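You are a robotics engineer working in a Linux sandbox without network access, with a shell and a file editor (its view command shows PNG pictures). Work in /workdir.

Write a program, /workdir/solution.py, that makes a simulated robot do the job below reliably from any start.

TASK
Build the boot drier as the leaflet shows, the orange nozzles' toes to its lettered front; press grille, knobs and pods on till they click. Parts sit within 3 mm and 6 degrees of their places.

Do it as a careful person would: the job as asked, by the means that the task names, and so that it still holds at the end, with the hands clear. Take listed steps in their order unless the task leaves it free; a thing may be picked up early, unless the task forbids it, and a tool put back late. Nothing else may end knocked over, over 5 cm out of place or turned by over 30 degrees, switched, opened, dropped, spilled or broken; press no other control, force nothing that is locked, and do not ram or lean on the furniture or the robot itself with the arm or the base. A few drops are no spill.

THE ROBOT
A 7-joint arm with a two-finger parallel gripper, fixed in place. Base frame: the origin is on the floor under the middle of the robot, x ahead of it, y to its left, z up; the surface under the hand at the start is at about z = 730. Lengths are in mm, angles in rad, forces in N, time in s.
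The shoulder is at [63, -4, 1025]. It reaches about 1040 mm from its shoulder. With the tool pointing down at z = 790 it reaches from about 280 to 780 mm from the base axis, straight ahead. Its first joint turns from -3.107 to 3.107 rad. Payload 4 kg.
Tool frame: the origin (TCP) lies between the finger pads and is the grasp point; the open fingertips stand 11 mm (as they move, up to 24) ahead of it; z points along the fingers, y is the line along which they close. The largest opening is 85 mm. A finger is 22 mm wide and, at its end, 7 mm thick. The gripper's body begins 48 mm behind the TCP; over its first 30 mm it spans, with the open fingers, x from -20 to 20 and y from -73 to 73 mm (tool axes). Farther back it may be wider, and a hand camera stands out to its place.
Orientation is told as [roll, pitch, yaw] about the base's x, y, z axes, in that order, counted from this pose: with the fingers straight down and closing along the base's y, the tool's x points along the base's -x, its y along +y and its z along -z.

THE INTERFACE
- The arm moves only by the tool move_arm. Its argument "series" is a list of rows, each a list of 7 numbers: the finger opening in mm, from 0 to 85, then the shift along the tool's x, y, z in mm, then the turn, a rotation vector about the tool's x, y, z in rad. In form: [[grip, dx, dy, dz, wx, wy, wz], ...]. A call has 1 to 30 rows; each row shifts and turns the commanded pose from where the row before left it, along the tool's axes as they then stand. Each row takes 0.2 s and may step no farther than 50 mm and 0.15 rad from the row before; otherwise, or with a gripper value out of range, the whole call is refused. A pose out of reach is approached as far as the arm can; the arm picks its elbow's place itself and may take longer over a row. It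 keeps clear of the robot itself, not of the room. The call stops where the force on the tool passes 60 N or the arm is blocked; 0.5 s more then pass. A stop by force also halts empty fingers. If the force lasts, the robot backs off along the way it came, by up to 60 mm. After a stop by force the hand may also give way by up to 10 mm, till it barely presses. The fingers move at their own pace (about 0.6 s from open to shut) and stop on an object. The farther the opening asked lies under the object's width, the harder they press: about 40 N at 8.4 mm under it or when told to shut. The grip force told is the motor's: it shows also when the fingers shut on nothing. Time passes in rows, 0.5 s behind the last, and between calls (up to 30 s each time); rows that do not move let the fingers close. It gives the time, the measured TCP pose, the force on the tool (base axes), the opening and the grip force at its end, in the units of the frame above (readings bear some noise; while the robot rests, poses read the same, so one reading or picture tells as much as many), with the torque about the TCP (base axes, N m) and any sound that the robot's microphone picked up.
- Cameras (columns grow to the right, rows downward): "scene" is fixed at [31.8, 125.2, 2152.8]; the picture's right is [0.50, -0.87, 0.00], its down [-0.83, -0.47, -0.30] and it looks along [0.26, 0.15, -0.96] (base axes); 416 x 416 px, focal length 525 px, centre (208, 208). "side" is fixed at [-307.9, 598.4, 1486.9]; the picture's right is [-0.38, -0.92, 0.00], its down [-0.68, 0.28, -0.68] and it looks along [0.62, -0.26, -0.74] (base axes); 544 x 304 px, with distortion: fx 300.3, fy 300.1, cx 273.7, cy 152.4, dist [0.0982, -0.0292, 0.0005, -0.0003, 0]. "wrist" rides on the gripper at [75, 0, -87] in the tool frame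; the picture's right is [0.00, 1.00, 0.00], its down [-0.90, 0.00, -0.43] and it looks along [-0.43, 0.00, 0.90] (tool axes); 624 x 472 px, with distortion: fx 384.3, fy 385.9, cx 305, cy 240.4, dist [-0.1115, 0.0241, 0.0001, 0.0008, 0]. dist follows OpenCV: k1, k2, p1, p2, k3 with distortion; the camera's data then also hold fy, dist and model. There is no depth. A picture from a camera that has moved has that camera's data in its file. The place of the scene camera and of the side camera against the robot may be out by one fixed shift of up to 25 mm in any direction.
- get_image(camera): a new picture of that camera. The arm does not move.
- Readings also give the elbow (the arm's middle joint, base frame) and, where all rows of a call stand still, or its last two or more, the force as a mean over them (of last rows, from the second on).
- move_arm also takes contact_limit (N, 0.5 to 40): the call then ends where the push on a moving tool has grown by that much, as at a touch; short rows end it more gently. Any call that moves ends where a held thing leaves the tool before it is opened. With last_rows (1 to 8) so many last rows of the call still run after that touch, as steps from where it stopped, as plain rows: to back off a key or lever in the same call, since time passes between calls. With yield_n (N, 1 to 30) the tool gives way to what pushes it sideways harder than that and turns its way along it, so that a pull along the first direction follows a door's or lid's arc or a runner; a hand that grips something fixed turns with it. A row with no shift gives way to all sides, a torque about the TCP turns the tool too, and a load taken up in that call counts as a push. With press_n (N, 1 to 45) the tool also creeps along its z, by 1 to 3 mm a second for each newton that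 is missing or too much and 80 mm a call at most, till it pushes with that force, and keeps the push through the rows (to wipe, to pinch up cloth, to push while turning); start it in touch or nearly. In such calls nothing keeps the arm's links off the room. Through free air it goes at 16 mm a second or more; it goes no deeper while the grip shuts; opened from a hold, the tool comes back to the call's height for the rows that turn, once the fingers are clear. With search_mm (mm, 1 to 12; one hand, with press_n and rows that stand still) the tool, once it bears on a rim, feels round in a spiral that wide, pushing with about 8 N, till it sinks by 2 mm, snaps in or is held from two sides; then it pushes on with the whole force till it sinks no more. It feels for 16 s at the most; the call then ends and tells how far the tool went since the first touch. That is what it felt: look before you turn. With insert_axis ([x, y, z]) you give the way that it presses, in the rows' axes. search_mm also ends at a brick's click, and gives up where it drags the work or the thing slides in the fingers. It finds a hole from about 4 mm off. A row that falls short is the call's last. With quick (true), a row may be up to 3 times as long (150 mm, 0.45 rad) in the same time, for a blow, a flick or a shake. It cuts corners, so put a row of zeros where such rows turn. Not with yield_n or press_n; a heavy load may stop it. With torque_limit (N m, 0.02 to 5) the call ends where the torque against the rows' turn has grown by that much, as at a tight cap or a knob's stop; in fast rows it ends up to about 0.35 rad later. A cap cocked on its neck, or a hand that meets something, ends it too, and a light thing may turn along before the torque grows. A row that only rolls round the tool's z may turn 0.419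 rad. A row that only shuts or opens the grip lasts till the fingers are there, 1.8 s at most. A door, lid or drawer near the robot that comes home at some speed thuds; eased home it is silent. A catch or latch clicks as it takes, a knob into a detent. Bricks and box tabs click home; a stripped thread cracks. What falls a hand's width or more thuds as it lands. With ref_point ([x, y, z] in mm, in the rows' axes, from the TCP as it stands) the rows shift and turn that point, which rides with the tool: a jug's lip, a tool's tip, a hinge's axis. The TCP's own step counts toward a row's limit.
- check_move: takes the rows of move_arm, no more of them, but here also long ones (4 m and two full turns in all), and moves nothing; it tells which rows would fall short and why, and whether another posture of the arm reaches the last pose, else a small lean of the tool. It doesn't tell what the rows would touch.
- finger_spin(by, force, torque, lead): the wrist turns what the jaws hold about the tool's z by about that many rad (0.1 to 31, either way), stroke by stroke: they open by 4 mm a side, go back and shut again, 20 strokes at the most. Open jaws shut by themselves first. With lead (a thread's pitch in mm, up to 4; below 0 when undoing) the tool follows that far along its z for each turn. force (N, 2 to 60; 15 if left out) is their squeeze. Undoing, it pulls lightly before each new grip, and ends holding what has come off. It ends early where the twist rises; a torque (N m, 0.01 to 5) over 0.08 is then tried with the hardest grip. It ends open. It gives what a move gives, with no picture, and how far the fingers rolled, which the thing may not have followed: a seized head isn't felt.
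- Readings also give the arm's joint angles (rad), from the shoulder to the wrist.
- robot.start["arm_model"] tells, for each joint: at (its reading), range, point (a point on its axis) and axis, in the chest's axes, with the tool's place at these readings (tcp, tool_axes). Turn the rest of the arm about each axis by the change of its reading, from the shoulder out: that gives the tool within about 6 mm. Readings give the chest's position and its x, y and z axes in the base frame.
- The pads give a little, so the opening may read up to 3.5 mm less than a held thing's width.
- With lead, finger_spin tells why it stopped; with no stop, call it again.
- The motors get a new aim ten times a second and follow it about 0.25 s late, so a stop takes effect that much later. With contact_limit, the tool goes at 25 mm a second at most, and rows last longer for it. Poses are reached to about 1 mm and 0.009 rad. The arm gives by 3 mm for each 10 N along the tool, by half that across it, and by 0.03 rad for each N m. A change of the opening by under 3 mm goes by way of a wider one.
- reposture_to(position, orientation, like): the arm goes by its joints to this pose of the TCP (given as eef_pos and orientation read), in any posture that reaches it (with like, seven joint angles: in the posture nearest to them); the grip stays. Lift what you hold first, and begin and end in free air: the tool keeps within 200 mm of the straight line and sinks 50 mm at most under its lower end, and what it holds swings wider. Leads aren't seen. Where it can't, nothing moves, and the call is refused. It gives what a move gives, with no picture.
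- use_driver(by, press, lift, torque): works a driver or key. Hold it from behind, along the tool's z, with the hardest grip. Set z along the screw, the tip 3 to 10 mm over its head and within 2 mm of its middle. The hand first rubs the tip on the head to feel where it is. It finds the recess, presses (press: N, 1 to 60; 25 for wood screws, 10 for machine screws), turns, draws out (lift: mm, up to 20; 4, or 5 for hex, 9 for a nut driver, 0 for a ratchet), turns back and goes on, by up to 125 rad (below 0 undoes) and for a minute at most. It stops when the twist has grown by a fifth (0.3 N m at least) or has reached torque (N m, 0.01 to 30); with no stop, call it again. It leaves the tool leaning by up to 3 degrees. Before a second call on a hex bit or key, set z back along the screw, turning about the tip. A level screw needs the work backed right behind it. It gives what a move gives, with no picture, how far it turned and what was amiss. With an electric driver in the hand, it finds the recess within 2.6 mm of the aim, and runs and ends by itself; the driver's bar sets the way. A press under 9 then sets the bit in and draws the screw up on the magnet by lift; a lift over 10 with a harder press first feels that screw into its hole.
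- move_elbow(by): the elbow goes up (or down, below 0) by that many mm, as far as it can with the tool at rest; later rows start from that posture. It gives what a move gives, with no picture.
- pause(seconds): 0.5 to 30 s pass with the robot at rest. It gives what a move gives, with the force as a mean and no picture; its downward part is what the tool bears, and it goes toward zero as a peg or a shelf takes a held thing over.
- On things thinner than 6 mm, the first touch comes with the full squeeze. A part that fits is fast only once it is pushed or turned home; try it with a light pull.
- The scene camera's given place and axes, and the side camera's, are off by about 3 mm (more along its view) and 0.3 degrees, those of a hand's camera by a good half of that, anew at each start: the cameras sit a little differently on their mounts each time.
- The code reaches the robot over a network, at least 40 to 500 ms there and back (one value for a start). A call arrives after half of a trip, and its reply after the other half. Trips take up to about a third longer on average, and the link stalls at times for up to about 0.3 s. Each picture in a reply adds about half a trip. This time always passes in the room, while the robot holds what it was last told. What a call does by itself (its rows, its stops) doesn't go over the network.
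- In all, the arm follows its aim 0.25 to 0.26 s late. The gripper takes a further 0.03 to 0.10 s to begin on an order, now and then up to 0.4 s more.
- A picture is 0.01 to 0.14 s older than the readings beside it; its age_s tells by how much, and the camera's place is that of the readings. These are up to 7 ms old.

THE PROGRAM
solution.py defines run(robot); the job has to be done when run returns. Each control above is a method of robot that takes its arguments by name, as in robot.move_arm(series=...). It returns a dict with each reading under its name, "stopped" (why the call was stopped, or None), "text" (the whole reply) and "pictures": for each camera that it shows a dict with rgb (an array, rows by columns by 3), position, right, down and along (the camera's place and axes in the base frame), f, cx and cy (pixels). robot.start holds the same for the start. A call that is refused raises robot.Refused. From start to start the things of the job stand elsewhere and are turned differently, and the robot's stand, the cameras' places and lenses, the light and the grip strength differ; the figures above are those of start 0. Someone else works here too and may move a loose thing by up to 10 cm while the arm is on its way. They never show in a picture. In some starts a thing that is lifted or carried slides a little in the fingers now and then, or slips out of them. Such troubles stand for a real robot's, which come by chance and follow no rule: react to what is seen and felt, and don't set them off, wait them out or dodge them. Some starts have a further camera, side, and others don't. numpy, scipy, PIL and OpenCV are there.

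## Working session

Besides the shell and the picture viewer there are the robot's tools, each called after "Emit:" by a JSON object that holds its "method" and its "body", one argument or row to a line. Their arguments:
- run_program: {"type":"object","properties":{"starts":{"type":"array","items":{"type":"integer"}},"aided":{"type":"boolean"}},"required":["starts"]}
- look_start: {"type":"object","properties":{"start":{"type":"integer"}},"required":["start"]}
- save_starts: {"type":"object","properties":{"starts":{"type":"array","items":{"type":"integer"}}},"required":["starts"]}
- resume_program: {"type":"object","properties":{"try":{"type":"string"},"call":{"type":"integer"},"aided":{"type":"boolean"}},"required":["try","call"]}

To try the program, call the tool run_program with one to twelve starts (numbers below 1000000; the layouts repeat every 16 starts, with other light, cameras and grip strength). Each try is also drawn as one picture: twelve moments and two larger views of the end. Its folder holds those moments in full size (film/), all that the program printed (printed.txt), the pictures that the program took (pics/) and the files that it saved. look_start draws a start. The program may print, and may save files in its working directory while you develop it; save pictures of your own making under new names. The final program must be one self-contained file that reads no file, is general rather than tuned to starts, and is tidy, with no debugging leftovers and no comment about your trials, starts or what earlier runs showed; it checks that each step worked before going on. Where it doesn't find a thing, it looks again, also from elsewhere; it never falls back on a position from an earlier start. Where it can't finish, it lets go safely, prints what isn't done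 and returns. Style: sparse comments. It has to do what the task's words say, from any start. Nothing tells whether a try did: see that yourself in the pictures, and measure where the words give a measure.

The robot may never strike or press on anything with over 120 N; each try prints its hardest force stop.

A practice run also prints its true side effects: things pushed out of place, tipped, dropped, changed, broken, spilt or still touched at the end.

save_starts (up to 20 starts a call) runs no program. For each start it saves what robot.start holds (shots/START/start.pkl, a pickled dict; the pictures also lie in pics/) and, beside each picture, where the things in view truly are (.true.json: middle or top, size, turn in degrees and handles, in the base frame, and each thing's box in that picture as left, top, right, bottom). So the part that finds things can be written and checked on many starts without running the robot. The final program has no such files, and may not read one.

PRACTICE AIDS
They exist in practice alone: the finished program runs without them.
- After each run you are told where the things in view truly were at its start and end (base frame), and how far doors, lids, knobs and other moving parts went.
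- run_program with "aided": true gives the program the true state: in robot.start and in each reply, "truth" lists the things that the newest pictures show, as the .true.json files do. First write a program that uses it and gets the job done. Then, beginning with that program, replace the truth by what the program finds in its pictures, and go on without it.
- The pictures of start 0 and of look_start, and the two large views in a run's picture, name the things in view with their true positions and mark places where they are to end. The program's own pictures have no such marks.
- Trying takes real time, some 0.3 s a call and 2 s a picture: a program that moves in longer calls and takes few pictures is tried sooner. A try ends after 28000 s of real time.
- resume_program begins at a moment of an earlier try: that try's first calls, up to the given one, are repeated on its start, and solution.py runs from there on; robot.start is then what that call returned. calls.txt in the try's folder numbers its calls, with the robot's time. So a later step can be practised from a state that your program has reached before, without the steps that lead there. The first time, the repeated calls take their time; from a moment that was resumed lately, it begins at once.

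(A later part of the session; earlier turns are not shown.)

```bash
cd /workdir; cat src/p6_job.py
```

```text
# ---------------------------------------------------------------- the job

class Job:
    def __init__(self, robot):
        self.robot, self.arm, self.eye = robot, Arm(robot), Eye()
        self.steps, self.failed, self.blocked = leaflet_steps(), [], []
        self.jams = self.combs = 0
        self.world = self.planner = self.sector = None
        self.hold = self.held_view = None

    def todo(self):
        return [slot for slot in self.steps if self.world is None or slot not in self.world.placed]

    def uncovered(self):
        """The filled slots whose parts can still be taken off."""
        tops = {slot.at: slot for slot in self.steps if slot in self.world.placed}
        return [slot for slot in tops.values() if not slot.kind.clicks]

    def held(self):
        return self.hold.carried(self.arm.p, self.arm.R)

    def hand(self, opening):
        points = hand_points(round(opening), round(opening))
        return np.vstack([points, self.hold.world(self.hold.shape.corners)]) if self.hold else points

    def go(self, p, R, grip=85.0):
        """Travels to a pose; empty fingers take the given opening as soon as there is room."""
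        arm = self.arm
        if self.world is None:
            return arm.follow(arm.arc(p, R))
        if not self.hold and grip != arm.grip:
            rises = [rise for rise in range(0, 200, 15)
                     if clearance(self.hand(grip), arm.p + rise * Z, arm.R, self.world.parts()) > 8]
            if rises and rises[0]:
                self.go(arm.p + rises[0] * Z, arm.R, arm.grip)
            arm.grip = grip
        arm.follow(self.planner.route(p, R, self.hand(arm.width or arm.grip), bool(self.hold)))

    # ---- looking

    def look(self):
        self.arm.rest()
        view = View(self.robot.get_image(camera='wrist')['pictures']['wrist'], self.eye, self.arm.opening)
        self.arm.agree(view.hand[0])
        return view

    def look_from(self, poses):
        views = []
        for pose in filter(None, poses):
            self.go(*pose)
            views.append(self.look())
        return views

    def find_sector(self):
        """The azimuths between which the overhead camera shows the tray's felt."""
        view = View(self.robot.get_image(camera='scene')['pictures']['scene'], Eye())
        rows, columns = np.nonzero(ndimage.binary_erosion(felt_mask(view.rgb), np.ones((3, 3))))
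        if len(rows) > 500:
            offsets = view.on_plane(np.c_[columns, rows], TABLE_Z + TRAY_HEIGHT) - self.arm.shoulder
            offsets = offsets[norm(offsets[:, :2]) < 900]
            if len(offsets) > 500:
                return np.percentile(np.arctan2(offsets[:, 1], offsets[:, 0]), [0.5, 99.5]) + [0.2, -0.2]
        return self.arm.azimuth(self.arm.p) + np.array([-0.6, 0.6])

    def stations(self, radius=560):
        """Poses high over the table, there and back again with the camera on the other side."""
        azimuths = np.linspace(*self.sector, 5)
        stops = [(a, np.pi / 2) for a in azimuths] + [(a, 1.5 * np.pi) for a in azimuths[::-1]]
        return [((self.arm.shoulder + upright(azimuth) @ X * radius) * [1, 1, 0] + (TABLE_Z + 370) * Z,
                 upright(azimuth + yaw) @ turn(Y * 0.15) @ DOWN)
                for azimuth, yaw in (stops if self.arm.roll < np.pi else stops[::-1])]

    def comb(self):
        """Closer views of the whole table, from another side each time."""
        tray, (a, b, _) = self.world.tray, self.world.tray.shape.solids[0][1]
        sight = tray.R @ upright(2.4 * self.combs) @ turn(X * 0.4 * (self.combs > 0)) @ -Z
        self.combs += 1
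        return self.look_from(self.planner.vantage(tray.world([x, y, 0]), sight, 280)
                              for y, way in ((-b - 20, 1), (0, -1), (b + 40, 1))
                              for x in np.linspace(-a - 60, a + 60, 7)[::way])

    def close_views(self, part):
        axis = part.R[:, 2]
        heading = np.arctan2(axis[1], axis[0]) if part.lean > 0.2 else self.arm.azimuth(part.p)
        return self.look_from(self.planner.vantage(part.middle, upright(heading + a) @ turn(Y * 0.65) @ -Z, 190)
                              for a in (0, np.pi / 2, np.pi))

    def get_bearings(self):
        """Finds tray and base, calibrates the camera on them and finds the parts."""
        views = []
        for radius in (560, 470, 620):
            self.sector = self.find_sector()
            views += self.look_from(self.stations(radius))
            felt = np.vstack([np.log(v.smooth + 8)[felt_mask(v.rgb) & (v.open > 0)][::20] for v in views])
            if len(felt) < 1000:
                continue
            self.eye.felt = np.median(felt, 0)
            tray = find_tray(views)
            base = tray and find_base(views, tray)
            if base:
                self.world = World(views, tray, calibrate(base, views))
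                self.planner = Planner(self.arm, self.world)
                return self.take_stock(views)
        raise Trouble('the base is nowhere to be seen')

    def follow_base(self, views, hiding=()):
        """Keeps up with a nudged base; tells whether the views show it about where it was."""
        world = self.world
        before = settle_base(world.base, views, world, hiding, ())
        after = settle_base(world.base, views, world, hiding, (12, 8, 5, 3, 2) if before.score < 0.6 else ())
        studs = np.c_[FRONT + REAR, np.zeros(4)]
        if after.score > max(before.score + 0.12, 0.4) and norm(after.world(studs) - before.world(studs)).max() > 2.2:
            world.move_base(after)
        return max(before.score, after.score) > 0.3

    def regain_base(self):
        """Takes views of the whole table, and finds the base in them wherever it now stands."""
        world, views = self.world, self.look_from(self.stations())
        if not self.follow_base(views):
            base = spot_base(views, world.tray, world.placed)
            base = base and settle_base(base, views, world, (), (8, 6, 4, 3, 2, 2))
            if not base or base.score < 0.33:
                raise Trouble('the base is nowhere to be seen')
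            world.move_base(base)
        return views

    def take_stock(self, views, seeds=()):
        """Finds the parts that are still needed, combing the table if the views lack some."""
        world = self.world
        for more in (list, self.comb):
            views = views + more()
            wanted = collections.Counter(slot.kind for slot in self.todo())
            wanted.subtract(part.shape for part in world.loose)
            find_parts(+wanted, seeds, views, world, world.tray.p, 620)
            if len(world.loose) >= len(self.todo()):
                break

    def survey(self):
        """Looks anew at the base, at what is on its posts, and at the loose parts."""
        world, views, todo = self.world, self.regain_base(), self.todo()
        on_posts = [self.inspect(slot) for slot in self.uncovered() if not self.sits(slot, views, 1.0)]
        on_posts += [self.inspect(slot) for slot in todo
                     if slot.kind is todo[0].kind and find_on_post(slot, views, world).score > LIKELY]
        seeds, world.loose = world.loose, [part for part in on_posts if part]
        self.take_stock(views, seeds)

    def sits(self, slot, views, limit):
        part = find_on_post(slot, views, self.world)
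        return part.score > LIKELY and misfit(part, slot.body(self.world)) < limit

    def inspect(self, slot):
        """Settles from close views whether a slot is filled; a part that sits amiss on it is loose, and returned."""
        world, seat = self.world, slot.body(self.world)
        world.placed[slot] = seat
        part = find_on_post(slot, self.close_views(seat), world)
        if part.score > LIKELY and misfit(part, seat) < 0.8 and not slot.kind.clicks:
            return None
        del world.placed[slot]
        if part.score > LIKELY:
            part.examined = part.score > SURE
            world.loose.append(part)
            return part

    def examine(self, part):
        """Looks closely at a loose part."""
        world, views = self.world, self.close_views(part)
        if views:
            world.loose.remove(part)
            seeds = [part.seen_from(part.middle, np.eye(3)).carried(part.middle, turn(tilt)) for tilt in Planner.TILTS[[0, 9, 11, 13, 15]]]
            found = find_parts({part.shape: 1}, seeds, views, world, part.middle, 70, close=True)
            if not found:
                world.ghosts.append(part)
                raise Trouble(f'the {part.shape.name} is not where it was')
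            part = found[0]
        part.examined = True
        return part

    # ---- handling

    def choose(self, slot):
        """The handiest loose part for a slot, with its grasp if there is one; what lies on the base comes first."""
        world, plans = self.world, []
        parts = list(filter(world.on_base, world.loose)) or [part for part in world.loose if part.shape is slot.kind]
        for part in sorted(parts, key=lambda part: (not world.stands(part), norm(part.p - world.base.p))):
            if world.doubts(part) and not part.examined:
                part = self.examine(part)
            plans.append((*self.planner.grasp(part, slot if part.shape is slot.kind else None, self.failed), part))
            if plans[-1][0] < 9:
                break
        if not plans:
            raise Trouble(f'no {slot.kind.name} is to be seen')
        return min(plans, key=lambda plan: plan[0])[1:]

    def drag(self, part):
        """Draws a part a little way into the open, if there is a way."""
        arm, plan = self.arm, self.planner.drag(part)
        if plan:
            p, R, stroke = plan
            self.go(p + 40 * Z, R, 0)
            arm.fingers(0)
            if not arm.feel(p + 6 * Z, 6) and arm.feel(p - 8 * Z, 4, step=2):
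                arm.wipe(stroke)
            arm.shift(arm.p + 40 * Z)
            part.p, part.score, part.examined = part.p + 0.6 * stroke, 0.0, False
        return plan

    def make_room(self, part):
        """A neighbour of a hemmed-in part, with the grasp that sets it aside."""
        world = self.world
        slots = {world.placed[slot]: slot for slot in self.uncovered() if world.on_base(part)}
        gaps = {other: other.distance(part.middle + [0 * Z, 50 * Z, 100 * Z]).mean() for other in [*world.loose, *slots]}
        for other in sorted(gaps, key=gaps.get):
            grasp = other is not part and gaps[other] < 150 and self.planner.grasp(other, None, self.failed, [part])[1]
            if grasp:
                if other in slots:
                    world.loose.append(world.placed.pop(slots[other]))
                return grasp, other
        raise Trouble(f'the {part.shape.name} is out of reach')

    def post_of(self, part):
        """The empty slot that a part is on or over, if any."""
        return next((slot for slot in self.todo()
                     if slot.kind is part.shape and norm((slot.body(self.world).p - part.p)[:2]) < 20), None)

    def pick(self, grasp, part):
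        """Takes a part, unless the last look at it calls for a closer one first."""
        arm, world, name = self.arm, self.world, part.shape.name
        self.go(*grasp.pose(grasp.back), grasp.opening)
        view, screens = self.look(), world.screens(part)
        seen = sight_part(grasp.part, view, screens)
        odd = seen.score < 0.5 or norm(seen.p - part.p) > 2.5 or looks_flipped(seen, [view], screens)
        if odd and seen.score > 0.25 and not part.examined:
            self.examine(part)
            return False
        if seen.score < 0.25 or norm(seen.p - part.p) > 4:
            part.examined = False
            raise Trouble(f'the {name} is not where it was')
        grasp.part = seen
        p, R = grasp.pose()
        self.failed.append((p, R))
        arm.follow([grasp.pose(grasp.back)] * 2)
        for back in (16, 6, 0):
            if arm.feel(p - back * R[:, 2], 5, R if back > 6 else None):
                raise Trouble(f'the fingers met something on the way to the {name}')
        arm.fingers(0)
        if abs(arm.opening - grasp.width + 0.7) > 3:
            arm.fingers(grasp.opening)
            raise Trouble(f'the fingers missed the {name}')
        self.held_view = self.look()
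        self.hold, arm.width = measure_hold(grasp, self.held_view, world), arm.opening
        world.loose.remove(part)
        if not self.lift():
            raise Trouble(f'the {name} is stuck')
        return True

    def lift(self):
        """Raises the held part off its floor or its post, if it comes."""
        part = self.held()
        slot = self.post_of(part)
        rise = self.world.base.p[2] + slot.mouth + Planner.HOVER - part.p[2] if slot else 30
        return rise < 2 or not self.arm.feel(self.arm.p + rise * Z, 7)

    def track(self):
        """Measures anew how the held part sits in the fingers, and tells how far it has slid."""
        view, hold = self.look(), self.hold
        self.hold, self.held_view = track_hold(hold, self.held_view, view), view
        return norm(self.hold.p - hold.p)

    def hover(self, goal, height):
        p, R = goal.holder(self.hold)
        self.go(p + height * Z, R)
        return self.track()

    def lower(self, goal, height, limit=6.0, align=False):
        """Takes the held part's foot to a height above a goal; tells whether it touched something first."""
        R = goal.holder(self.hold)[1] if align else self.arm.R
        shift = goal.p + height * Z - R @ self.hold.p - self.arm.p
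        shift[:2] *= max(0.4, 1 - 0.6 / (norm(shift[:2]) + 1e-6))  # a small error is mostly the arm's scatter
        return self.arm.feel(self.arm.p + shift, limit, R)

    def line_up(self, slot):
        """Brings the held part just above its slot, and returns the pose in which it is to end."""
        world, kind = self.world, slot.kind
        for _ in range(4):
            hold = Body(kind, self.hold.p + Z * (0 if kind.clicks else 4), self.hold.R)  # loose fits may sink home
            goal = self.planner.seat(slot, hold, round(self.arm.width), world.bodies())[1]
            if goal is None:
                raise Trouble(f'the {kind.name} sits badly in the fingers')
            slid = self.hover(goal, slot.mouth - slot.seat + Planner.HOVER)
            if not self.follow_base([self.held_view], [self.held()]):
                self.regain_base()
                self.hover(Body(kind, slot.body(world).p, goal.R), slot.mouth - slot.seat + Planner.HOVER)
            if slid < 2 and norm(slot.body(world).p - goal.p) < 0.1:
                return goal
        raise Trouble(f'the {kind.name} could not be lined up')

    def push_home(self, slot, goal):
        """Lowers the held part onto its seat, feeling for the way where it bears on a rim."""
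        def hangs(above):
            return 'snap' not in arm.heard and self.held().p[2] > goal.p[2] + above

        arm, mouth = self.arm, slot.mouth - slot.seat
        arm.heard = ''
        for ledge, stop in [(mouth, 0)] if slot.shoulder is None else [(mouth, 58), (slot.shoulder - slot.seat, 0)]:
            for above in (7, 4, 2):
                if self.lower(goal, ledge + above, align=above > 5):
                    break
            self.lower(goal, stop or -3)
            if hangs(stop + 2.5):
                self.track()
            if hangs(stop + 2.5):
                arm.search()
                self.lower(goal, stop or -3)
            if hangs((ledge + stop) / 2):
                return False
        if slot.kind.clicks and 'snap' not in arm.heard:
            arm.feel(arm.p - 14 * Z, 16, step=2)
        return 'snap' in arm.heard or not slot.kind.clicks

    def let_go(self):
        arm, part = self.arm, self.held()
        arm.fingers(min(arm.width + Planner.RELEASE + 2, 85))
        self.hold = None
        behind = max(0, -((part.world(part.shape.corners) - arm.p) @ arm.R[:, 2]).min())
        arm.shift(arm.p - arm.R[:, 2] * (behind + 42))
        return part

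    def insert(self, slot):
        """Fits the held part, lets go of it and checks how it sits."""
        world = self.world
        for _ in range(3):
            if self.push_home(slot, self.line_up(slot)) or not self.lift():
                break
            self.track()
        else:
            raise Trouble('it did not go home')
        part = self.let_go()
        seat = world.placed[slot] = slot.body(world)
        part = sight_placed(part, seat, self.look(), world.screens(seat))
        if part.score > 0.5 and misfit(part, seat) < 0.55:
            world.placed[slot] = part
        elif not slot.kind.clicks and not self.inspect(slot) and slot not in world.placed:
            raise Trouble('it did not stay in its place')

    def put_down(self, goal):
        self.hover(goal, 25)
        self.lower(goal, 8, 4, align=True)
        self.lower(goal, -8, 4)
        if self.held().p[2] > goal.p[2] + 10:
            self.blocked.append(goal)
            raise Trouble('something is in the way')
        self.world.loose.append(self.let_go())

    def attempt(self, slot):
        grasp, part = self.choose(slot)
        if grasp is None and not part.examined:
            self.examine(part)
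            return
        if grasp is None:
            self.jams += 1
            if self.jams % 3 and self.drag(part):
                return
            grasp, part = self.make_room(part)
        if not self.pick(grasp, part):
            return
        if grasp.direct:
            self.insert(slot)
        else:
            self.put_down(grasp.goal)
        if slot in self.world.placed:
            self.failed = []

    def recover(self):
        """Gets the hand empty and clear."""
        arm, world = self.arm, self.world
        arm.rest()
        if not arm.width:
            self.hold = None
            if clearance(self.hand(arm.opening), arm.p, arm.R, world.parts()) < 20 or arm.p[2] < world.base.p[2] + 40:
                arm.shift(arm.p - arm.R[:, 2] * 60)
        elif self.lift():
            self.track()
            self.put_down(self.planner.berth(self.hold, round(arm.width), world.bodies() + self.blocked))
        else:
            self.let_go()

    def work(self):
        self.get_bearings()
        rounds, upset = collections.Counter(), False
        while True:
            slot = next(iter(self.todo()), None)
            rounds[slot] += 1
            if rounds[slot] > 20:
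                raise Trouble('too many setbacks')
            try:
                if slot and not upset:
                    self.attempt(slot)
                    continue
                if upset:
                    self.recover()
                self.survey()
                if not self.todo():
                    return
                upset = False
            except (Trouble, ValueError) as trouble:
                print(f'{slot.label if slot else "last look"}: {trouble}')
                upset = True

    def withdraw(self):
        if self.world:
            self.recover()
            self.go(*self.stations()[0])


def run(robot):
    job = Job(robot)
    for stage in (job.work, job.withdraw):
        try:
            stage()
        except Trouble as trouble:
            print('Stopped:', trouble)
    left = ', '.join(slot.label for slot in job.todo())
    print(f'Not done: {left}.' if left else 'The boot drier is built.')
```

```bash
cd /workdir; cat dev/build.py dev/dbg.py dev/x_drop.py dev/sim.py dev/h.py; ls runs | tail -10; ls runs/014_start32
```

```text
import glob,sys
src=''.join(open(f).read() for f in sorted(glob.glob('/workdir/src/p[0-9]*.py')))
if 'final' not in sys.argv: src+=open('/workdir/dev/dbg.py').read()
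for a in sys.argv[1:]:
    if a.endswith('.py'): src+=open(a).read()
open('/workdir/solution.py','w').write(src)
compile(src,'s','exec'); print(len(src.splitlines()),'lines')


# ======================= DEV ONLY =======================
import pickle, time, sys, traceback
np.set_printoptions(precision=2, suppress=True, linewidth=200)
LOG, REC, ST = [], [], dict(n=0, t=0.0, rep=None)
def log(*a):
    LOG.append('%d %.0fs ' % (ST['n'], ST['t']) + ' '.join(str(x) for x in a))
def bd(b): return None if b is None else dict(kind=getattr(b.shape, 'name', 'x'), p=b.p.copy(), R=b.R.copy(), score=b.score)
def fb(b): return '%s p%s lean%.1f yaw%.1f sc%.2f' % (getattr(b.shape, 'name', ''), b.p.round(1), np.degrees(b.lean), np.degrees(np.arctan2(b.R[1, 0], b.R[0, 0])), b.score)
class Spy:
    def __init__(s, r): s.r, s.start, s.Refused = r, r.start, r.Refused
    def __getattr__(s, name):
        def f(**kw):
            rep = getattr(s.r, name)(**kw); ST['n'] += 1; ST['t'] = rep.get('t', ST['t']); ST['rep'] = rep
            if name == 'move_arm':
                o = {k: v for k, v in kw.items() if k != 'series'}
                if rep['stopped'] or rep.get('heard') or 'press_n' in o:
                    log('   .', o, rep['eef_pos'], 'F', rep['ft_force'], 'op', rep['opening'], rep.get('heard', ''), (rep['stopped'] or '')[:110], rep['text'][:260].replace('\n', '|') if 'press_n' in o else '')
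            return rep
        return f
def wrapm(cls, name, after=None, before=None):
    old = getattr(cls, name) if isinstance(cls, type) else cls[name]
    def new(*a, **k):
        if before: before(*a, **k)
        r = old(*a, **k)
        if after: after(r, *a, **k)
        return r
    if isinstance(cls, type): setattr(cls, name, new)
    else: cls[name] = new
def _look(v, job):
    fr = [f.name for f in traceback.extract_stack() if f.name not in ('new', '_look', 'run', 'work', '_run')][-3:]
    w = job.world; v.n = ST['n']
    REC.append(dict(n=ST['n'], tag='/'.join(fr), opening=job.arm.opening, read=(job.arm.p - job.arm.bias, job.arm.R.copy()), hand=v.hand, hold=bd(job.hold), truth=ST['rep'].get('truth'),
                    error=job.eye.error.copy(), felt=job.eye.felt, slot=job.todo()[0].label if job.todo() else None,
                    base=w and bd(w.base), tray=w and bd(w.tray), loose=w and [bd(b) for b in w.loose], placed=w and {s.label: bd(b) for s, b in w.placed.items()}))
wrapm(Job, 'look', _look)
G = globals()
wrapm(Job, 'get_bearings', lambda r, j: log('bearings eye', j.eye.error, 'bias', j.arm.bias, 'base', fb(j.world.base)))
wrapm(Job, 'take_stock', lambda r, j, *a: log('stock', len(j.world.loose), 'of', len(j.todo()), [fb(p) for p in j.world.loose if p.score < 0.66 or not j.world.stands(p)]))
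wrapm(Job, 'attempt', None, lambda j, s: log('==', s.label))
wrapm(Job, 'examine', lambda r, j, p: log(' examine', fb(p), '->', fb(r)))
wrapm(Job, 'drag', lambda r, j, p: log(' DRAG', r and r[2].round()))
wrapm(Job, 'make_room', lambda r, j, p: log(' MAKE ROOM', fb(r[1])))
wrapm(Job, 'choose', lambda r, j, s: log(' NO PLAN', fb(r[1])) if r[0] is None else log(' plan', fb(r[1]), 'tilt%.0f beta%.0f' % (np.degrees(angle(r[0].pose()[1][:, 2], -Z)), np.degrees(angle(r[0].hold.R[:, 2], -Z))), 'op', r[0].opening, 'roll%.1f' % j.arm.posture(*r[0].pose())[3], '' if r[0].direct else 'VIA ' + fb(r[0].goal)))
wrapm(G, 'sight_part', lambda r, p, *a: log(' sight d', (r.p - p.p).round(1), 'sc%.2f' % r.score))
wrapm(G, 'measure_hold', lambda r, g, v, w: log(' hold', r.p.round(2), 'vs plan', (r.p - g.hold.p).round(2), 'vs seen', (r.p - g.part.seen_from(*v.hand).p).round(2), 'rot', np.degrees(rotvec(r.R @ g.hold.R.T)).round(1), 'sc%.2f' % r.score))
wrapm(G, 'track_hold', lambda r, h, *a: log(' track d', (r.p - h.p).round(2), 'rot', np.degrees(rotvec(r.R @ h.R.T)).round(1), 'sc%.2f' % r.score))
wrapm(G, 'sight_placed', lambda r, p, s, *a: log(' placed vs held', (r.p - p.p).round(2), 'vs seat', (r.p - s.p).round(2), 'sc%.2f' % r.score, '' if r.shape.round else 'yaw %.1f' % np.degrees(rotvec(r.R @ s.R.T)[2])))
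wrapm(G, 'settle_base', lambda r, b, views, w, h, reaches: (len(reaches) or r.score < 0.6) and log(' base', len(views), 'views', 'fit' if len(reaches) else 'as is', 'd', (r.p - w.base.p).round(1), 'yaw %.2f' % np.degrees(rotvec(r.R @ w.base.R.T)[2]), 'sc%.2f' % r.score))
wrapm(World, 'move_base', None, lambda w, b: log(' MOVE BASE', (b.p - w.base.p).round(1)))
wrapm(G, 'find_on_post', lambda r, s, views, w: log(' onpost', s.label, len(views), 'views d', (r.p - s.body(w).p).round(1), 'lean%.1f' % np.degrees(r.lean), 'misfit%.2f' % misfit(r, s.body(w)), 'sc%.2f' % r.score))
wrapm(Job, 'inspect', None, lambda j, s: log(' INSPECT', s.label))
wrapm(Job, 'survey', None, lambda j: log(' SURVEY'))
wrapm(Job, 'comb', None, lambda j: log(' COMB'))
wrapm(Job, 'put_down', None, lambda j, g: log(' PUT DOWN', fb(g)))
wrapm(Job, 'push_home', lambda r, j, s, g: log(' home', r, (j.held().p - g.p).round(1), j.arm.heard))
def _lower(r, j, goal, h, *a, **k):
    ST.setdefault('low', []).append('%s%s' % ((j.held().p - goal.p).round(1), '!' if r else ''))
    if r or h < 0: log(' low', ' '.join(ST.pop('low')), 'lean%.1f' % np.degrees(angle(j.held().R[:, 2], goal.R[:, 2])))
wrapm(Job, 'lower', _lower)
_run = run
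def run(robot):
    global print
    say = print
    def print(*a): log('PRINT', *a); say('[%d]' % ST['n'], *a)
    t0 = time.process_time()
    try:
        _run(Spy(robot))
    except Exception:
        log(traceback.format_exc()); say(traceback.format_exc()[-700:])
    say('calls', ST['n'], 'sim %.0f' % ST['t'], 'cpu %.0f' % (time.process_time() - t0))
    open('log.txt', 'w').write('\n'.join(LOG) + '\n'); pickle.dump(REC, open('rec.pkl', 'wb'))

# ---- DEV: let go of some parts on the way, to exercise the recovery
DROP = dict(n=6)
_hover, _follow = Job.hover, Arm.follow
def _hover2(job, goal, height):
    if 'rng' not in DROP:
        DROP['rng'] = np.random.default_rng(int(job.robot.start['pictures']['scene']['rgb'].sum()))
        DROP['slots'] = [job.steps[i] for i in DROP['rng'].choice(20, DROP['n'], replace=False)]
    slot = job.todo()[0]
    if slot in DROP['slots'] and norm(goal.p - slot.body(job.world).p) < 1:
        DROP['slots'].remove(slot); DROP['now'] = True
    return _hover(job, goal, height)
def _follow2(arm, poses, step=48.0):
    if DROP.pop('now', False):
        rows = arm.rows(poses, step)[:30]; k = int(DROP['rng'].integers(3, max(len(rows) - 3, 4)))
        for row in rows[k:]: row[0] = min(85.0, arm.width + 25)
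        arm.grip, arm.width = rows[-1][0], None
        arm.call(rows[:k + 4]); log(' DEV DROP row', k, 'of', len(rows), arm.p.round())
        raise Trouble('dev drop')
    return _follow(arm, poses, step)
Job.hover, Arm.follow = _hover2, _follow2
from t31 import *
WS=pickle.load(open('/workdir/dev/worlds.pkl','rb'))
def mkworld(L):
    d=WS[L]; w=World.__new__(World); w.base=Body(BASE,*d['base']); w.placed={}; w.ghosts=[]
    for k in ('tray','table','leaflet'): setattr(w,k,Body(Shape([],d[k][0]),d[k][1],d[k][2]))
    w.loose=[]
    for n,p,R,sc in d['parts']: b=Body(KINDS[n],p,R); b.score=sc; w.loose.append(b)
    return w
LEAN={CONE:100,EXTENSION:96,RISER:93}
@functools.lru_cache(None)
def dense(k):
    P=np.vstack(k.pieces); E=[np.vstack([p[i:i+48]*(1-t)+p[i+48:i+96]*t for i in range(0,len(p)-48,48) for t in (.2,.4,.6,.8)])[::2] for p in k.pieces]; return np.vstack([P]+E)
def pts(b): return b.world(dense(b.shape))
def settle(w,kind,mid,R,others,z0=None):
    b=Body(kind,[0,0,0],R); b.p=np.r_[mid[:2],0]-b.middle*[1,1,0]
    b.p[2]=(w.floor(b.middle) if z0 is None else z0)-pts(b)[:,2].min()
    d=distance(others,pts(b)+0.6*Z).min()
    return b if d>0 and w.on_table(b.middle[:2]) and min(b.distance(o.world([s[0] for s in o.shape.solids])).min() for o in others)>0 else None
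def restR(kind,yaw,mode,rng):
    if mode=='up': return upright(yaw)
    if mode=='flip': return upright(yaw)@turn(X*np.pi)
    if kind is BOOT: return upright(yaw)@turn(X*rng.choice([-1,1])*np.pi/2)
    return upright(yaw)@turn(Y*np.radians(LEAN.get(kind,90)))
def scenario(seed):
    rng=np.random.default_rng(seed); L=seed%16; w=mkworld(L); steps=leaflet_steps(); k=rng.integers(20)
    for s in steps[:k+1]:
        part=min((p for p in w.loose if p.shape is s.kind),key=lambda p:(not w.stands(p),norm(p.p-w.base.p))); w.loose.remove(part)
        if s is not steps[k]: w.placed[s]=s.body(w)
    slot=steps[k]; kind=slot.kind; others=w.bodies()
    mode=rng.choice(['lie','flip'],p=[0.15,0.85] if kind in(CUP,GRILLE) else [0.7,0.3] if kind in (BLUE_KNOB,RED_KNOB) else [0.9,0.1] if kind is POD else [1,0])
    while True:
        t=rng.uniform(0.2,1); mid=part.p*(1-t)+slot.body(w).p*t+np.r_[rng.normal(0,45,2),0]; yaw=rng.uniform(0,TAU)
        b=settle(w,kind,mid,restR(kind,yaw,mode,rng),others)
        if b is not None: break
    if mode=='lie' and kind is not BOOT and kind is not CONE:
        way=upright(yaw)@Y; z0=w.floor(b.middle)
        for d in np.arange(0,rng.uniform(0,120),1.0):
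            if w.floor(mid+way*d)!=z0: break
            c=settle(w,kind,mid+way*d,b.R,others)
            if c is None:
                if rng.random()<0.4 and w.base.distance(pts(b)).min()<2 and z0<760:
                    y0=rotvec(w.base.R)[2]; y=y0+np.round((yaw-y0)/(np.pi/2))*np.pi/2; m=b.middle
                    for e in np.arange(0,40):
                        c=settle(w,kind,m+upright(y)@Y*e,restR(kind,y,mode,rng),others)
                        if c is None: break
                        b=c
                break
            b=c
    w.loose.append(b); arm=mkarm(L); return w,arm,Planner(arm,w),slot,b,steps
def laid(w,goal):
    if 1.3<goal.lean<1.8 and goal.shape in LEAN:
        a=goal.R[:,2]; R=upright(np.arctan2(a[1],a[0]))@turn(Y*np.radians(LEAN[goal.shape])); b=Body(goal.shape,goal.p,R); b.p[2]+=w.floor(b.middle)-pts(b)[:,2].min(); return b
    if 0<goal.lean<0.7: return Body(goal.shape,[*goal.p[:2],w.floor(goal.p)])
    return goal
def solve_part(w,pl,slot,p,steps=None):
    out=[]; job=Job.__new__(Job); job.world,job.planner,job.failed,job.steps,job.jams=w,pl,[],steps,0
    for n in range(10):
        cost,g=pl.grasp(p,slot); q=p
        if g is None:
            job.jams+=1; d=job.jams%3 and pl.drag(p)
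            if d:
                ax=p.R[:,2]; rolls=p.shape.round and abs(ax[2])<0.5; wood=w.floor(p.middle)!=w.tray.p[2]
                along=(d[2]@ax)*ax*[1,1,0] if rolls else d[2]
                p.p=p.p+0.37*(d[2]-along)+0.8*along*wood; out.append('drag'); continue
            try: g,q=job.make_room(p)
            except Trouble: return False,out+['NONE'],p
            out.append('move '+q.shape.name); w.loose.remove(q); w.loose.append(laid(w,g.goal)); continue
        out.append('%s c%.0f t%.0f'%('seat' if g.direct else 'l%.0f'%np.degrees(g.goal.lean),cost,np.degrees(angle(g.pose()[1][:,2],-Z))))
        if g.direct: return True,out,p
        w.loose.remove(p); p=laid(w,g.goal); w.loose.append(p)
    return False,out+['LOOP'],p
def topview(w,part,size=300,half=170):
    im=np.full((size,size,3),255,np.uint8); k=size/2/half
    f=lambda P:np.round(size/2+(w.base.local(P)-w.base.local(part.middle))[:,:2]*[k,-k]).astype(np.int32)
    for b,c in ((w.table,(150,200,230)),(w.tray,(150,200,150)),(w.leaflet,(240,240,240)),(w.base,(130,130,130))):
        for m,h,r in b.shape.solids[:1 if b is w.table else 99]:
            P=np.vstack([m+h*s+ring(r,0) for s in grid([-1,1],[-1,1],[-1,1])]); hull=cv2.convexHull(f(b.world(P))); cv2.fillConvexPoly(im,hull,c); cv2.polylines(im,[hull],True,(0,0,0))
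    for b in w.parts():
        for pc in b.shape.pieces:
            hull=cv2.convexHull(f(b.world(pc))); cv2.fillConvexPoly(im,hull,(0,0,255) if b is part else tuple([int(255-b.shape.height*2)]*2+[0])); cv2.polylines(im,[hull],True,(0,0,0))
    return im
if __name__=='__main__':
    a,b=map(int,sys.argv[1:3]); bad=[]; T=0; N=collections.Counter()
    for seed in range(a,b):
        w,arm,pl,slot,p,steps=scenario(seed); t0=time.time(); ok,out,q=solve_part(w,pl,slot,p,steps); T=max(T,time.time()-t0); N[len(out) if ok else 'bad']+=1
        if not ok or len(out)>3:
            bad+=[seed]*(not ok); print(seed,slot.label,w.base.local(p.middle).round(),'lean %.0f'%np.degrees(p.lean),out,flush=True)
    print(dict(N),'max %.0fs'%T,bad)
import glob, pickle, time, sys, json
src=''.join(open(f).read() for f in sorted(glob.glob('/workdir/src/p[0-9]*.py')))
open('/workdir/dev/sol.py','w').write(src)
sys.path.insert(0,'/workdir/dev')
from sol import *
from data import *
COUNTS={BLUE_KNOB:1,RED_KNOB:1,FILTER:1,POD:2,GRILLE:1,RISER:4,CUP:4,EXTENSION:2,CONE:2,BOOT:2}
np.set_printoptions(precision=2,suppress=True,linewidth=170)
def mkviews(ds,eye=None,op=85):
    eye=eye or Eye(); V=[View(d,eye,op) for d in ds]
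    if eye.felt is None: eye.felt=np.median(np.vstack([np.log(v.smooth+8)[felt_mask(v.rgb)&(v.open>0)][::20] for v in V]),0)
    return V
def ld(run,n): return pickle.load(open(f'/workdir/runs/{run}/x_{n}.pkl','rb'))
def drawb(v,bodies,size=400,pad=12,hiding=(),full=False,col=(255,0,255)):
    ps=[v.project(outline(v,b,hiding,2.5)[0]) for b in bodies]; p=np.vstack(ps)
    im=np.clip(v.rgb[...,::-1],0,255).astype(np.uint8).copy()
    if full:
        for q in p: cv2.circle(im,tuple(np.round(q).astype(int)),0,col,-1)
        im[(v.open==0)&(cv2.dilate(v.open,np.ones((3,3)))>0)]=(0,255,255)
        return im[::-1,::-1].copy()
    if len(p)==0: return np.zeros((size,size,3),np.uint8)
    c=(p.max(0)+p.min(0))/2; h=(p.max(0)-p.min(0)).max()/2+pad; k=size/2/h
    im=cv2.warpAffine(im,np.array([[-k,0,size/2+k*c[0]],[0,-k,size/2+k*c[1]]]),(size,size),flags=cv2.INTER_CUBIC)
    for q in size/2-(p-c)*k: cv2.circle(im,tuple(np.round(q).astype(int)),1 if size>300 else 0,col,-1)
    return im
def sheet(ims,n,out='/workdir/v/a.png'):
    ims=list(ims)
    while len(ims)%n: ims.append(ims[0]*0)
    cv2.imwrite(out,np.vstack([np.hstack(ims[i:i+n]) for i in range(0,len(ims),n)]))
def label(im,t): cv2.putText(im,t,(2,12),0,0.42,(0,0,0),3); cv2.putText(im,t,(2,12),0,0.42,(255,255,255),1); return im
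KINDS={k.name:k for k in COUNTS}
def mb(d,shape=None):
    if d is None: return None
    b=Body(shape or KINDS[d['kind']],d['p'],d['R']); b.score=d['score']; return b
class Run:
    def __init__(s,name):
        s.dir=glob.glob(f'/workdir/runs/*{name}')[0]; s.rec=pickle.load(open(s.dir+'/rec.pkl','rb')); s.eye=Eye(); s.eye.felt=s.rec[-1]['felt']; s.eye.error=s.rec[-1]['error'].copy()
        s.by={r['n']:r for r in s.rec}
        fs=sorted(glob.glob(s.dir+'/pics/*_wrist.png'),key=lambda f:int(f.split('/')[-1].split('_')[0]))[-len(s.rec):]
        for r,f in zip(s.rec,fs): r['file']=f
    def view(s,r):
        if not isinstance(r,dict): r=s.by[r]
        d=json.load(open(r['file'][:-3]+'json')); d['rgb']=cv2.imread(r['file'])[...,::-1]
        v=View(d,s.eye,r['opening']); v.n=r['n']; v.rec=r; assert norm(v.hand[0]-r['hand'][0])<0.3; return v
    def tag(s,t): return [r for r in s.rec if t in r['tag']]
012_start15
012_start5
012_start7
013_start3
014_start32
014_start33
014_start34
014_start35
014_start36
014_start37
calls.txt
film.png
log.txt
printed.txt
rec.pkl
solution.py
```

```bash
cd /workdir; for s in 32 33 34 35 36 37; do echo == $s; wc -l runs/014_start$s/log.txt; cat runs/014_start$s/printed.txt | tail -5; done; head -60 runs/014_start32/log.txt
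```

```text
== 32
178 runs/014_start32/log.txt
[557] The boot drier is built.
calls 557 sim 1006 cpu 42
== 33
203 runs/014_start33/log.txt
[49] blue knob: the fingers missed the blue knob
[626] The boot drier is built.
calls 626 sim 986 cpu 49
== 34
195 runs/014_start34/log.txt
[580] The boot drier is built.
calls 580 sim 1004 cpu 42
== 35
212 runs/014_start35/log.txt
[637] The boot drier is built.
calls 637 sim 1112 cpu 54
== 36
185 runs/014_start36/log.txt
[551] The boot drier is built.
calls 551 sim 856 cpu 41
== 37
224 runs/014_start37/log.txt
[117] blue knob: the blue knob sits badly in the fingers
[781] The boot drier is built.
calls 781 sim 1376 cpu 59
31 47s stock 20 of 20 ['red knob p[ -0.  474.7 733.2] lean2.9 yaw0.0 sc0.85']
31 47s bearings eye [ 0.8  -1.25 -2.    0.39  3.05  0.67] bias [ 1.05 -0.73 -0.31] base  p[428.5 420.  797.2] lean0.0 yaw-45.0 sc0.00
31 47s == blue knob
31 47s  plan blue knob p[295.2 266.9 742.2] lean0.0 yaw-0.0 sc0.97 tilt0 beta0 op 46 roll2.8 
34 62s  sight d [ 0.  0. -0.] sc0.92
41 73s  hold [-0.04 -0.17 27.97] vs plan [-0.04 -0.17 -0.92] vs seen [0.07 0.05 0.  ] rot [ 0.  -0.   0.1] sc0.77
45 82s  track d [-0.  0. -0.] rot [-0.  0. -0.] sc0.76
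49 87s    . {'contact_limit': 6.0} [420.4, 345.5, 825.1] F [0.5, -0.9, -0.2] op 27.8 snap stopped in row 4: the force on the tool changed by as much as was asked; the commanded pose now lies on the ro 
49 87s  low [-0.1  0.1 19.3] [-0.5 -0.5 16.7] [-0.2 -0.5 14.8] [ 0.  -0.1 -0.4]! lean0.4
49 87s  home True [ 0.  -0.1 -0.4] snap
53 92s  placed vs held [0.1  0.22 0.39] vs seat [0.14 0.08 0.  ] sc0.71 
53 92s == red knob
63 117s  examine red knob p[ -0.  474.7 733.2] lean2.9 yaw0.0 sc0.85 -> red knob p[  4.  477.5 735.6] lean28.4 yaw-67.7 sc0.96
63 117s  plan red knob p[  4.  477.5 735.6] lean28.4 yaw-67.7 sc0.96 tilt28 beta0 op 46 roll4.0 
67 133s  sight d [-0.6 -0.   0. ] sc0.98
74 146s  hold [-0.66  0.02 29.44] vs plan [-0.66  0.02  0.55] vs seen [-0.48  0.48  0.24] rot [0.  0.2 0.1] sc0.74
79 160s  track d [-0.  0.  0.] rot [ 0. -0. -0.] sc0.70
83 166s    . {'contact_limit': 6.0} [352.9, 413.8, 825.7] F [-2.9, -1.9, 2.0] op 27.2 snap  
83 166s  low [-0.2 -0.1 18.9] [ 0.5 -0.  17.1] [ 0.4 -0.  13.6] [-0.4  0.2 -1.4] lean0.2
83 166s  home True [-0.4  0.2 -1.4] snap
87 170s  placed vs held [ 0.63 -0.34  1.41] vs seat [ 0.24 -0.16 -0.  ] sc0.75 
87 170s == filter
87 170s  plan filter p[176.  512.5 742.2] lean0.0 yaw0.0 sc1.00 tilt0 beta0 op 54 roll2.1 
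90 176s  sight d [ 0.6  0.2 -0. ] sc1.00
97 187s  hold [-0.17  0.22 35.89] vs plan [-0.17  0.22  1.79] vs seen [0.2  0.11 0.  ] rot [-0.2 -0.1  0.1] sc0.73
101 194s  track d [-0. -0.  0.] rot [-0.  0. -0.] sc0.70
105 200s  low [ 0.4  0.3 15.9] [-0.4  0.9 13.7] [-0.1  0.5 11.3] [-0.1  0.2  0.2] lean0.6
105 200s  home True [-0.1  0.2  0.2] 
109 205s  placed vs held [ 0.66  0.1  -0.2 ] vs seat [0.52 0.29 0.  ] sc0.75 
109 205s == left pod
109 205s  plan pod p[261.1 347.3 742.2] lean0.0 yaw0.0 sc0.74 tilt0 beta0 op 40 roll2.4 
112 210s  sight d [ 0.3 -0.  -0. ] sc0.56
119 221s  hold [ 0.9  -0.1  42.08] vs plan [ 0.9  -0.1   0.79] vs seen [0.53 0.09 0.  ] rot [-0. -0.  0.] sc0.60
123 229s  track d [-0.  0. -0.] rot [-0.  0. -0.] sc0.78
127 235s    . {'contact_limit': 6.0} [363.8, 562.6, 839.7] F [4.7, 0.9, 4.2] op 22.0 snap  
127 235s  low [-0.6 -0.5 18.9] [-0.4 -0.1 16. ] [ 0.7 -0.9 14.2] [ 1.  -0.1  0. ] lean0.2
127 235s  home True [ 1.  -0.1  0. ] snap
131 240s  placed vs held [ 0.06 -0.34 -0.  ] vs seat [ 1.01 -0.49 -0.  ] sc0.77 
131 240s == right pod
131 240s  plan pod p[555.9 207.7 742.2] lean0.0 yaw-0.0 sc0.90 tilt0 beta0 op 40 roll1.4 
134 246s  sight d [ 0.1 -0.  -0. ] sc0.63
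141 257s  hold [ 0.56  0.22 42.22] vs plan [0.56 0.22 0.94] vs seen [ 0.49 -0.12 -0.  ] rot [-0.4  0.  -0.4] sc0.56
146 271s  track d [-0.  0. -0.] rot [-0.  0.  0.] sc0.76
150 277s    . {'contact_limit': 6.0} [569.3, 357.3, 839.8] F [-0.5, 1.2, -0.5] op 22.3 snap stopped in row 4: the force on the tool changed by as much as was asked; the commanded pose now lies on the ro 
150 277s  low [-0.   0.6 18.8] [ 0.6 -0.3 16.3] [ 0.5 -0.3 14. ] [ 0.1  0.2 -0.1]! lean0.1
150 277s  home True [ 0.1  0.2 -0.1] snap
154 281s  placed vs held [-0.47 -0.18  0.08] vs seat [-0.39  0.   -0.  ] sc0.85 
154 281s == grille
154 281s  plan grille p[622.9 -60.1 730.2] lean0.0 yaw-0.0 sc0.84 tilt0 beta0 op 70 roll2.5 
157 290s  sight d [-0.   0.1  0. ] sc0.72
164 302s  hold [ 0.83 -0.08 27.2 ] vs plan [ 0.83 -0.08  0.6 ] vs seen [ 0.55  1.05 -0.  ] rot [ 0.3 -0.2  0.2] sc0.96
168 312s  track d [ 0. -0.  0.] rot [-0.  0. -0.] sc0.93
172 319s    . {'contact_limit': 6.0} [427.0, 419.8, 824.9] F [-0.2, 0.6, 0.2] op 50.5 snap stopped in row 5: the force on the tool changed by as much as was asked; the commanded pose now lies on the ro 
172 319s  low [-0.  -1.2 24.3] [-0.3  0.7 22.4] [ 0.   0.4 20.1] [ 0.2 -0.4  0.1]! lean0.1
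172 319s  home True [ 0.2 -0.4  0.1] snap
176 323s  placed vs held [-0.18  0.25 -0.11] vs seat [ 0.07 -0.2   0.  ] sc0.93 
176 323s == rear left riser
176 323s  plan riser p[202.3 407.2 742.2] lean0.0 yaw-0.0 sc0.84 tilt0 beta0 op 52.6 roll3.0 
179 328s  sight d [ 0.2  0.3 -0. ] sc0.74
186 339s  hold [-2.02 -0.26 71.47] vs plan [-2.02 -0.26  0.21] vs seen [-0.81 -0.71 -0.  ] rot [ 0.1 -0.1  0.3] sc0.73
```

```bash
cd /workdir; for s in 32 33 34 35 36 37; do echo == $s; grep -E "stock|COMB|SURVEY|INSPECT|PRINT|examine|VIA|NO PLAN|DRAG|ROOM|MOVE BASE|press_n|home False| base " runs/014_start$s/log.txt | cut -c1-200; done
```

```text
== 32
31 47s stock 20 of 20 ['red knob p[ -0.  474.7 733.2] lean2.9 yaw0.0 sc0.85']
31 47s bearings eye [ 0.8  -1.25 -2.    0.39  3.05  0.67] bias [ 1.05 -0.73 -0.31] base  p[428.5 420.  797.2] lean0.0 yaw-45.0 sc0.00
63 117s  examine red knob p[ -0.  474.7 733.2] lean2.9 yaw0.0 sc0.85 -> red knob p[  4.  477.5 735.6] lean28.4 yaw-67.7 sc0.96
230 420s  examine riser p[664.  303.3 742.2] lean0.0 yaw0.0 sc0.90 -> riser p[664.5 303.1 742.2] lean0.0 yaw0.0 sc0.83
285 528s  examine cup p[404.1 109.3 742.2] lean0.0 yaw0.0 sc0.93 -> cup p[404.  109.5 741.8] lean0.0 yaw0.3 sc1.00
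525 953s  SURVEY
555 1000s stock 0 of 0 []
557 1006s PRINT The boot drier is built.
== 33
31 38s stock 20 of 20 []
31 38s bearings eye [-1.1   2.51  0.19  0.05  0.52 -0.9 ] bias [-0.54  1.27 -0.32] base  p[356.5 493.  797.3] lean0.0 yaw-45.0 sc0.00
40 60s  examine blue knob p[658.  215.3 742.3] lean0.0 yaw0.1 sc0.99 -> blue knob p[658.2 215.2 742.2] lean0.0 yaw0.1 sc0.99
49 76s PRINT blue knob: the fingers missed the blue knob
51 78s  SURVEY
81 114s stock 20 of 20 []
135 205s  examine filter p[  9.1 473.1 730.3] lean0.0 yaw-0.1 sc0.81 -> filter p[ 13.5 475.8 738. ] lean31.3 yaw-0.7 sc1.00
284 436s  examine riser p[128.1 807.6 742.3] lean0.0 yaw0.0 sc0.82 -> riser p[127.7 807.1 742.2] lean0.0 yaw-0.0 sc0.90
298 463s  base 1 views as is d [0. 0. 0.] yaw 0.00 sc0.60
298 463s  base 1 views fit d [-0.6  0.2  0. ] yaw -0.00 sc0.75
365 572s  examine cup p[401.4 136.  742.3] lean0.0 yaw-0.0 sc1.00 -> cup p[401.  135.7 742. ] lean0.0 yaw-0.0 sc0.99
534 851s    . {'press_n': 10, 'search_mm': 5, 'insert_axis': [-0.004999979166692708, -0.0009999873333614664, 0.9999870000323334]} [424.5, 369.3, 919.8] F [-0.7, 0.1, 0.1] op 37.6  stopped in row 2: it
540 857s  INSPECT right cone
564 899s  base 1 views as is d [0. 0. 0.] yaw 0.00 sc0.57
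564 899s  base 1 views fit d [-0.   0.1  0. ] yaw 0.08 sc0.58
586 933s  base 1 views as is d [0. 0. 0.] yaw 0.00 sc0.59
586 933s  base 1 views fit d [ 0.2 -0.1  0. ] yaw 0.11 sc0.61
594 942s  SURVEY
624 980s stock 0 of 0 []
626 986s PRINT The boot drier is built.
== 34
31 46s stock 20 of 20 []
31 46s bearings eye [-1.04  1.63 -1.09  1.56  1.42  0.28] bias [-0.11 -1.04 -0.07] base  p[463.  384.6 797.4] lean0.0 yaw-45.0 sc0.00
40 70s  examine blue knob p[695.9 282.8 742.4] lean0.0 yaw0.0 sc0.97 -> blue knob p[695.8 282.9 742.3] lean0.0 yaw70.6 sc0.99
128 212s    . {'press_n': 10, 'search_mm': 5, 'insert_axis': [-0.005999964000064801, 0.001999962666798933, 0.9999800000906665]} [400.0, 526.1, 839.7] F [-0.1, -0.2, 0.8] op 21.6 snap stopped in row 2:
177 290s    . {'press_n': 10, 'search_mm': 5, 'insert_axis': [-0.001999998666666934, -0.006999928833592391, 0.9999735001497079]} [463.3, 385.8, 822.6] F [1.3, 0.5, 0.2] op 51.3 snap stopped in row 2: 
239 402s  examine riser p[503.8   5.6 742.4] lean0.0 yaw-0.0 sc0.83 -> riser p[503.9   5.4 742.2] lean0.0 yaw-0.0 sc0.83
319 550s  examine cup p[176.2 340.8 742.3] lean0.0 yaw-0.0 sc0.98 -> cup p[175.8 340.8 742.1] lean0.0 yaw-0.0 sc1.00
517 906s    . {'press_n': 10, 'search_mm': 5, 'insert_axis': [-0.002999995500002026, 0.038989938796458554, 0.9992350998136765]} [448.1, 470.7, 990.7] F [-1.2, -0.4, 0.4] op 39.9  stopped in row 2: it 
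548 954s  SURVEY
578 998s stock 0 of 0 []
580 1004s PRINT The boot drier is built.
== 35
31 42s stock 20 of 20 ['extension p[ 684.  -370.1  752.7] lean95.3 yaw88.1 sc0.97']
31 42s bearings eye [ 0.22  0.11  2.21  2.22  1.57 -0.1 ] bias [-0.92  0.59 -0.18] base  p[549.   -4.7 797.5] lean0.0 yaw-90.0 sc0.00
106 169s  examine pod p[288.3  92.2 730.5] lean0.0 yaw-0.0 sc0.89 -> pod p[288.1  92.8 730.4] lean0.0 yaw0.0 sc0.92
171 288s    . {'press_n': 10, 'search_mm': 5, 'insert_axis': [-0.0029999955000020243, 0.0029999820000324, 0.9999910000269999]} [550.0, -5.0, 824.6] F [0.0, 0.1, 0.3] op 52.1 snap stopped in row 2: it 
209 350s  examine riser p[ 653.8 -265.4  742.5] lean0.0 yaw0.0 sc0.92 -> riser p[ 654.  -265.3  742.3] lean0.0 yaw-0.6 sc0.79
264 447s  examine riser p[ 306.7 -312.7  742.5] lean0.0 yaw0.0 sc0.73 -> riser p[ 307.1 -312.4  742.5] lean0.0 yaw0.0 sc0.77
296 505s  examine cup p[322.2 -17.  742.5] lean0.0 yaw-0.0 sc0.98 -> cup p[322.  -16.3 742.2] lean0.0 yaw0.1 sc0.99
436 753s  examine extension p[ 684.  -370.1  752.7] lean95.3 yaw88.1 sc0.97 -> extension p[ 684.  -369.9  751.8] lean94.6 yaw86.2 sc1.00
436 753s  plan extension p[ 684.  -369.9  751.8] lean94.6 yaw86.2 sc1.00 tilt10 beta105 op 52.6 roll3.7 VIA extension p[ 403.3 -331.3  765.2] lean95.7 yaw-150.0 sc0.00
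465 814s  examine extension p[ 403.4 -331.9  764.9] lean95.8 yaw-148.2 sc0.00 -> extension p[ 402.4 -332.8  762.1] lean93.5 yaw128.4 sc0.94
465 814s  plan extension p[ 402.4 -332.8  762.1] lean93.5 yaw128.4 sc0.94 tilt41 beta52 op 52.6 roll2.6 VIA extension p[ 398.  -326.   746.7] lean12.4 yaw30.0 sc0.00
493 873s  examine extension p[ 397.9 -325.4  745. ] lean12.2 yaw29.7 sc0.00 -> extension p[ 398.3 -325.5  742. ] lean0.0 yaw-0.0 sc0.74
605 1063s  SURVEY
635 1106s stock 0 of 0 []
637 1112s PRINT The boot drier is built.
== 36
31 38s stock 20 of 20 []
31 38s bearings eye [-1.14  0.95 -0.91  0.14  2.14 -3.9 ] bias [ 1.11  0.54 -0.36] base  p[464.2 456.2 796.8] lean0.0 yaw-45.0 sc0.00
41 71s  examine blue knob p[409.3 177.7 741.8] lean0.0 yaw-0.0 sc0.98 -> blue knob p[409.  177.9 741.7] lean0.0 yaw0.0 sc1.00
119 194s  examine pod p[169.3 419.  741.8] lean0.0 yaw-0.0 sc0.81 -> pod p[169.  418.7 741.7] lean0.0 yaw-0.0 sc0.91
185 301s    . {'press_n': 10, 'search_mm': 5, 'insert_axis': [-0.26865844373383974, 0.0019264697283002397, 0.9632335798366339]} [460.2, 453.2, 822.4] F [-0.3, -0.4, 0.6] op 52.1 snap stopped in row 2:
511 805s  base 1 views as is d [0. 0. 0.] yaw 0.00 sc0.60
511 805s  base 1 views fit d [-0.  -0.1  0. ] yaw 0.06 sc0.61
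519 814s  SURVEY
549 851s stock 0 of 0 []
551 856s PRINT The boot drier is built.
== 37
31 49s  COMB
95 149s stock 20 of 20 ['grille p[ 246.9 -197.2  740.9] lean22.8 yaw-42.2 sc0.97']
95 149s bearings eye [ 0.07  0.15 -0.65  0.97  0.42 -0.91] bias [ 0.78 -0.75 -0.27] base  p[501.2 -55.2 797. ] lean0.0 yaw-90.0 sc0.00
105 176s  examine blue knob p[ 236.2 -119.5  730. ] lean0.0 yaw-0.0 sc0.77 -> blue knob p[ 235.8 -119.5  729.9] lean0.0 yaw0.0 sc0.94
117 203s PRINT blue knob: the blue knob sits badly in the fingers
128 222s  SURVEY
158 270s  base 10 views as is d [0. 0. 0.] yaw 0.00 sc0.55
158 270s  base 10 views fit d [-0.  -0.1  0. ] yaw 0.01 sc0.54
158 270s  COMB
221 365s stock 20 of 20 ['grille p[ 246.8 -197.4  740.7] lean22.6 yaw-42.3 sc0.97']
310 518s    . {'press_n': 10, 'search_mm': 5, 'insert_axis': [-0.0019999986666669333, 0.006999928833592391, 0.9999735001497081]} [554.5, 89.1, 837.8] F [0.8, 0.3, -0.6] op 21.6 snap stopped in row 2: 
349 592s  examine grille p[ 246.8 -197.4  740.7] lean22.6 yaw-42.3 sc0.97 -> grille p[ 247.4 -197.5  740.6] lean24.3 yaw-42.5 sc0.95
502 864s  examine cup p[270.3  22.6 742. ] lean0.0 yaw-0.0 sc0.89 -> cup p[270.3  22.3 741.7] lean0.0 yaw0.3 sc1.00
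539 933s  examine cup p[255.6 163.5 742. ] lean0.0 yaw0.0 sc0.90 -> cup p[255.1 163.6 741.8] lean0.0 yaw-143.9 sc1.00
564 981s    . {'press_n': 10, 'search_mm': 5, 'insert_axis': [0.13062563953108342, -0.00396571647998778, 0.9914238323693332]} [456.4, 76.9, 847.6] F [-0.3, 0.1, 0.0] op 56.0  stopped in row 2: it sank
709 1248s  base 1 views as is d [0. 0. 0.] yaw 0.00 sc0.58
709 1248s  base 1 views fit d [0.3 0.  0. ] yaw 0.07 sc0.62
727 1283s  examine boot p[ 465.1 -460.3  742. ] lean0.0 yaw73.8 sc1.00 -> boot p[ 464.9 -460.9  742.1] lean0.0 yaw73.6 sc0.90
741 1312s  base 1 views as is d [0. 0. 0.] yaw 0.00 sc0.58
741 1312s  base 1 views fit d [-0.  -0.1  0. ] yaw 0.13 sc0.59
749 1324s  SURVEY
779 1370s stock 0 of 0 []
781 1376s PRINT The boot drier is built.
```

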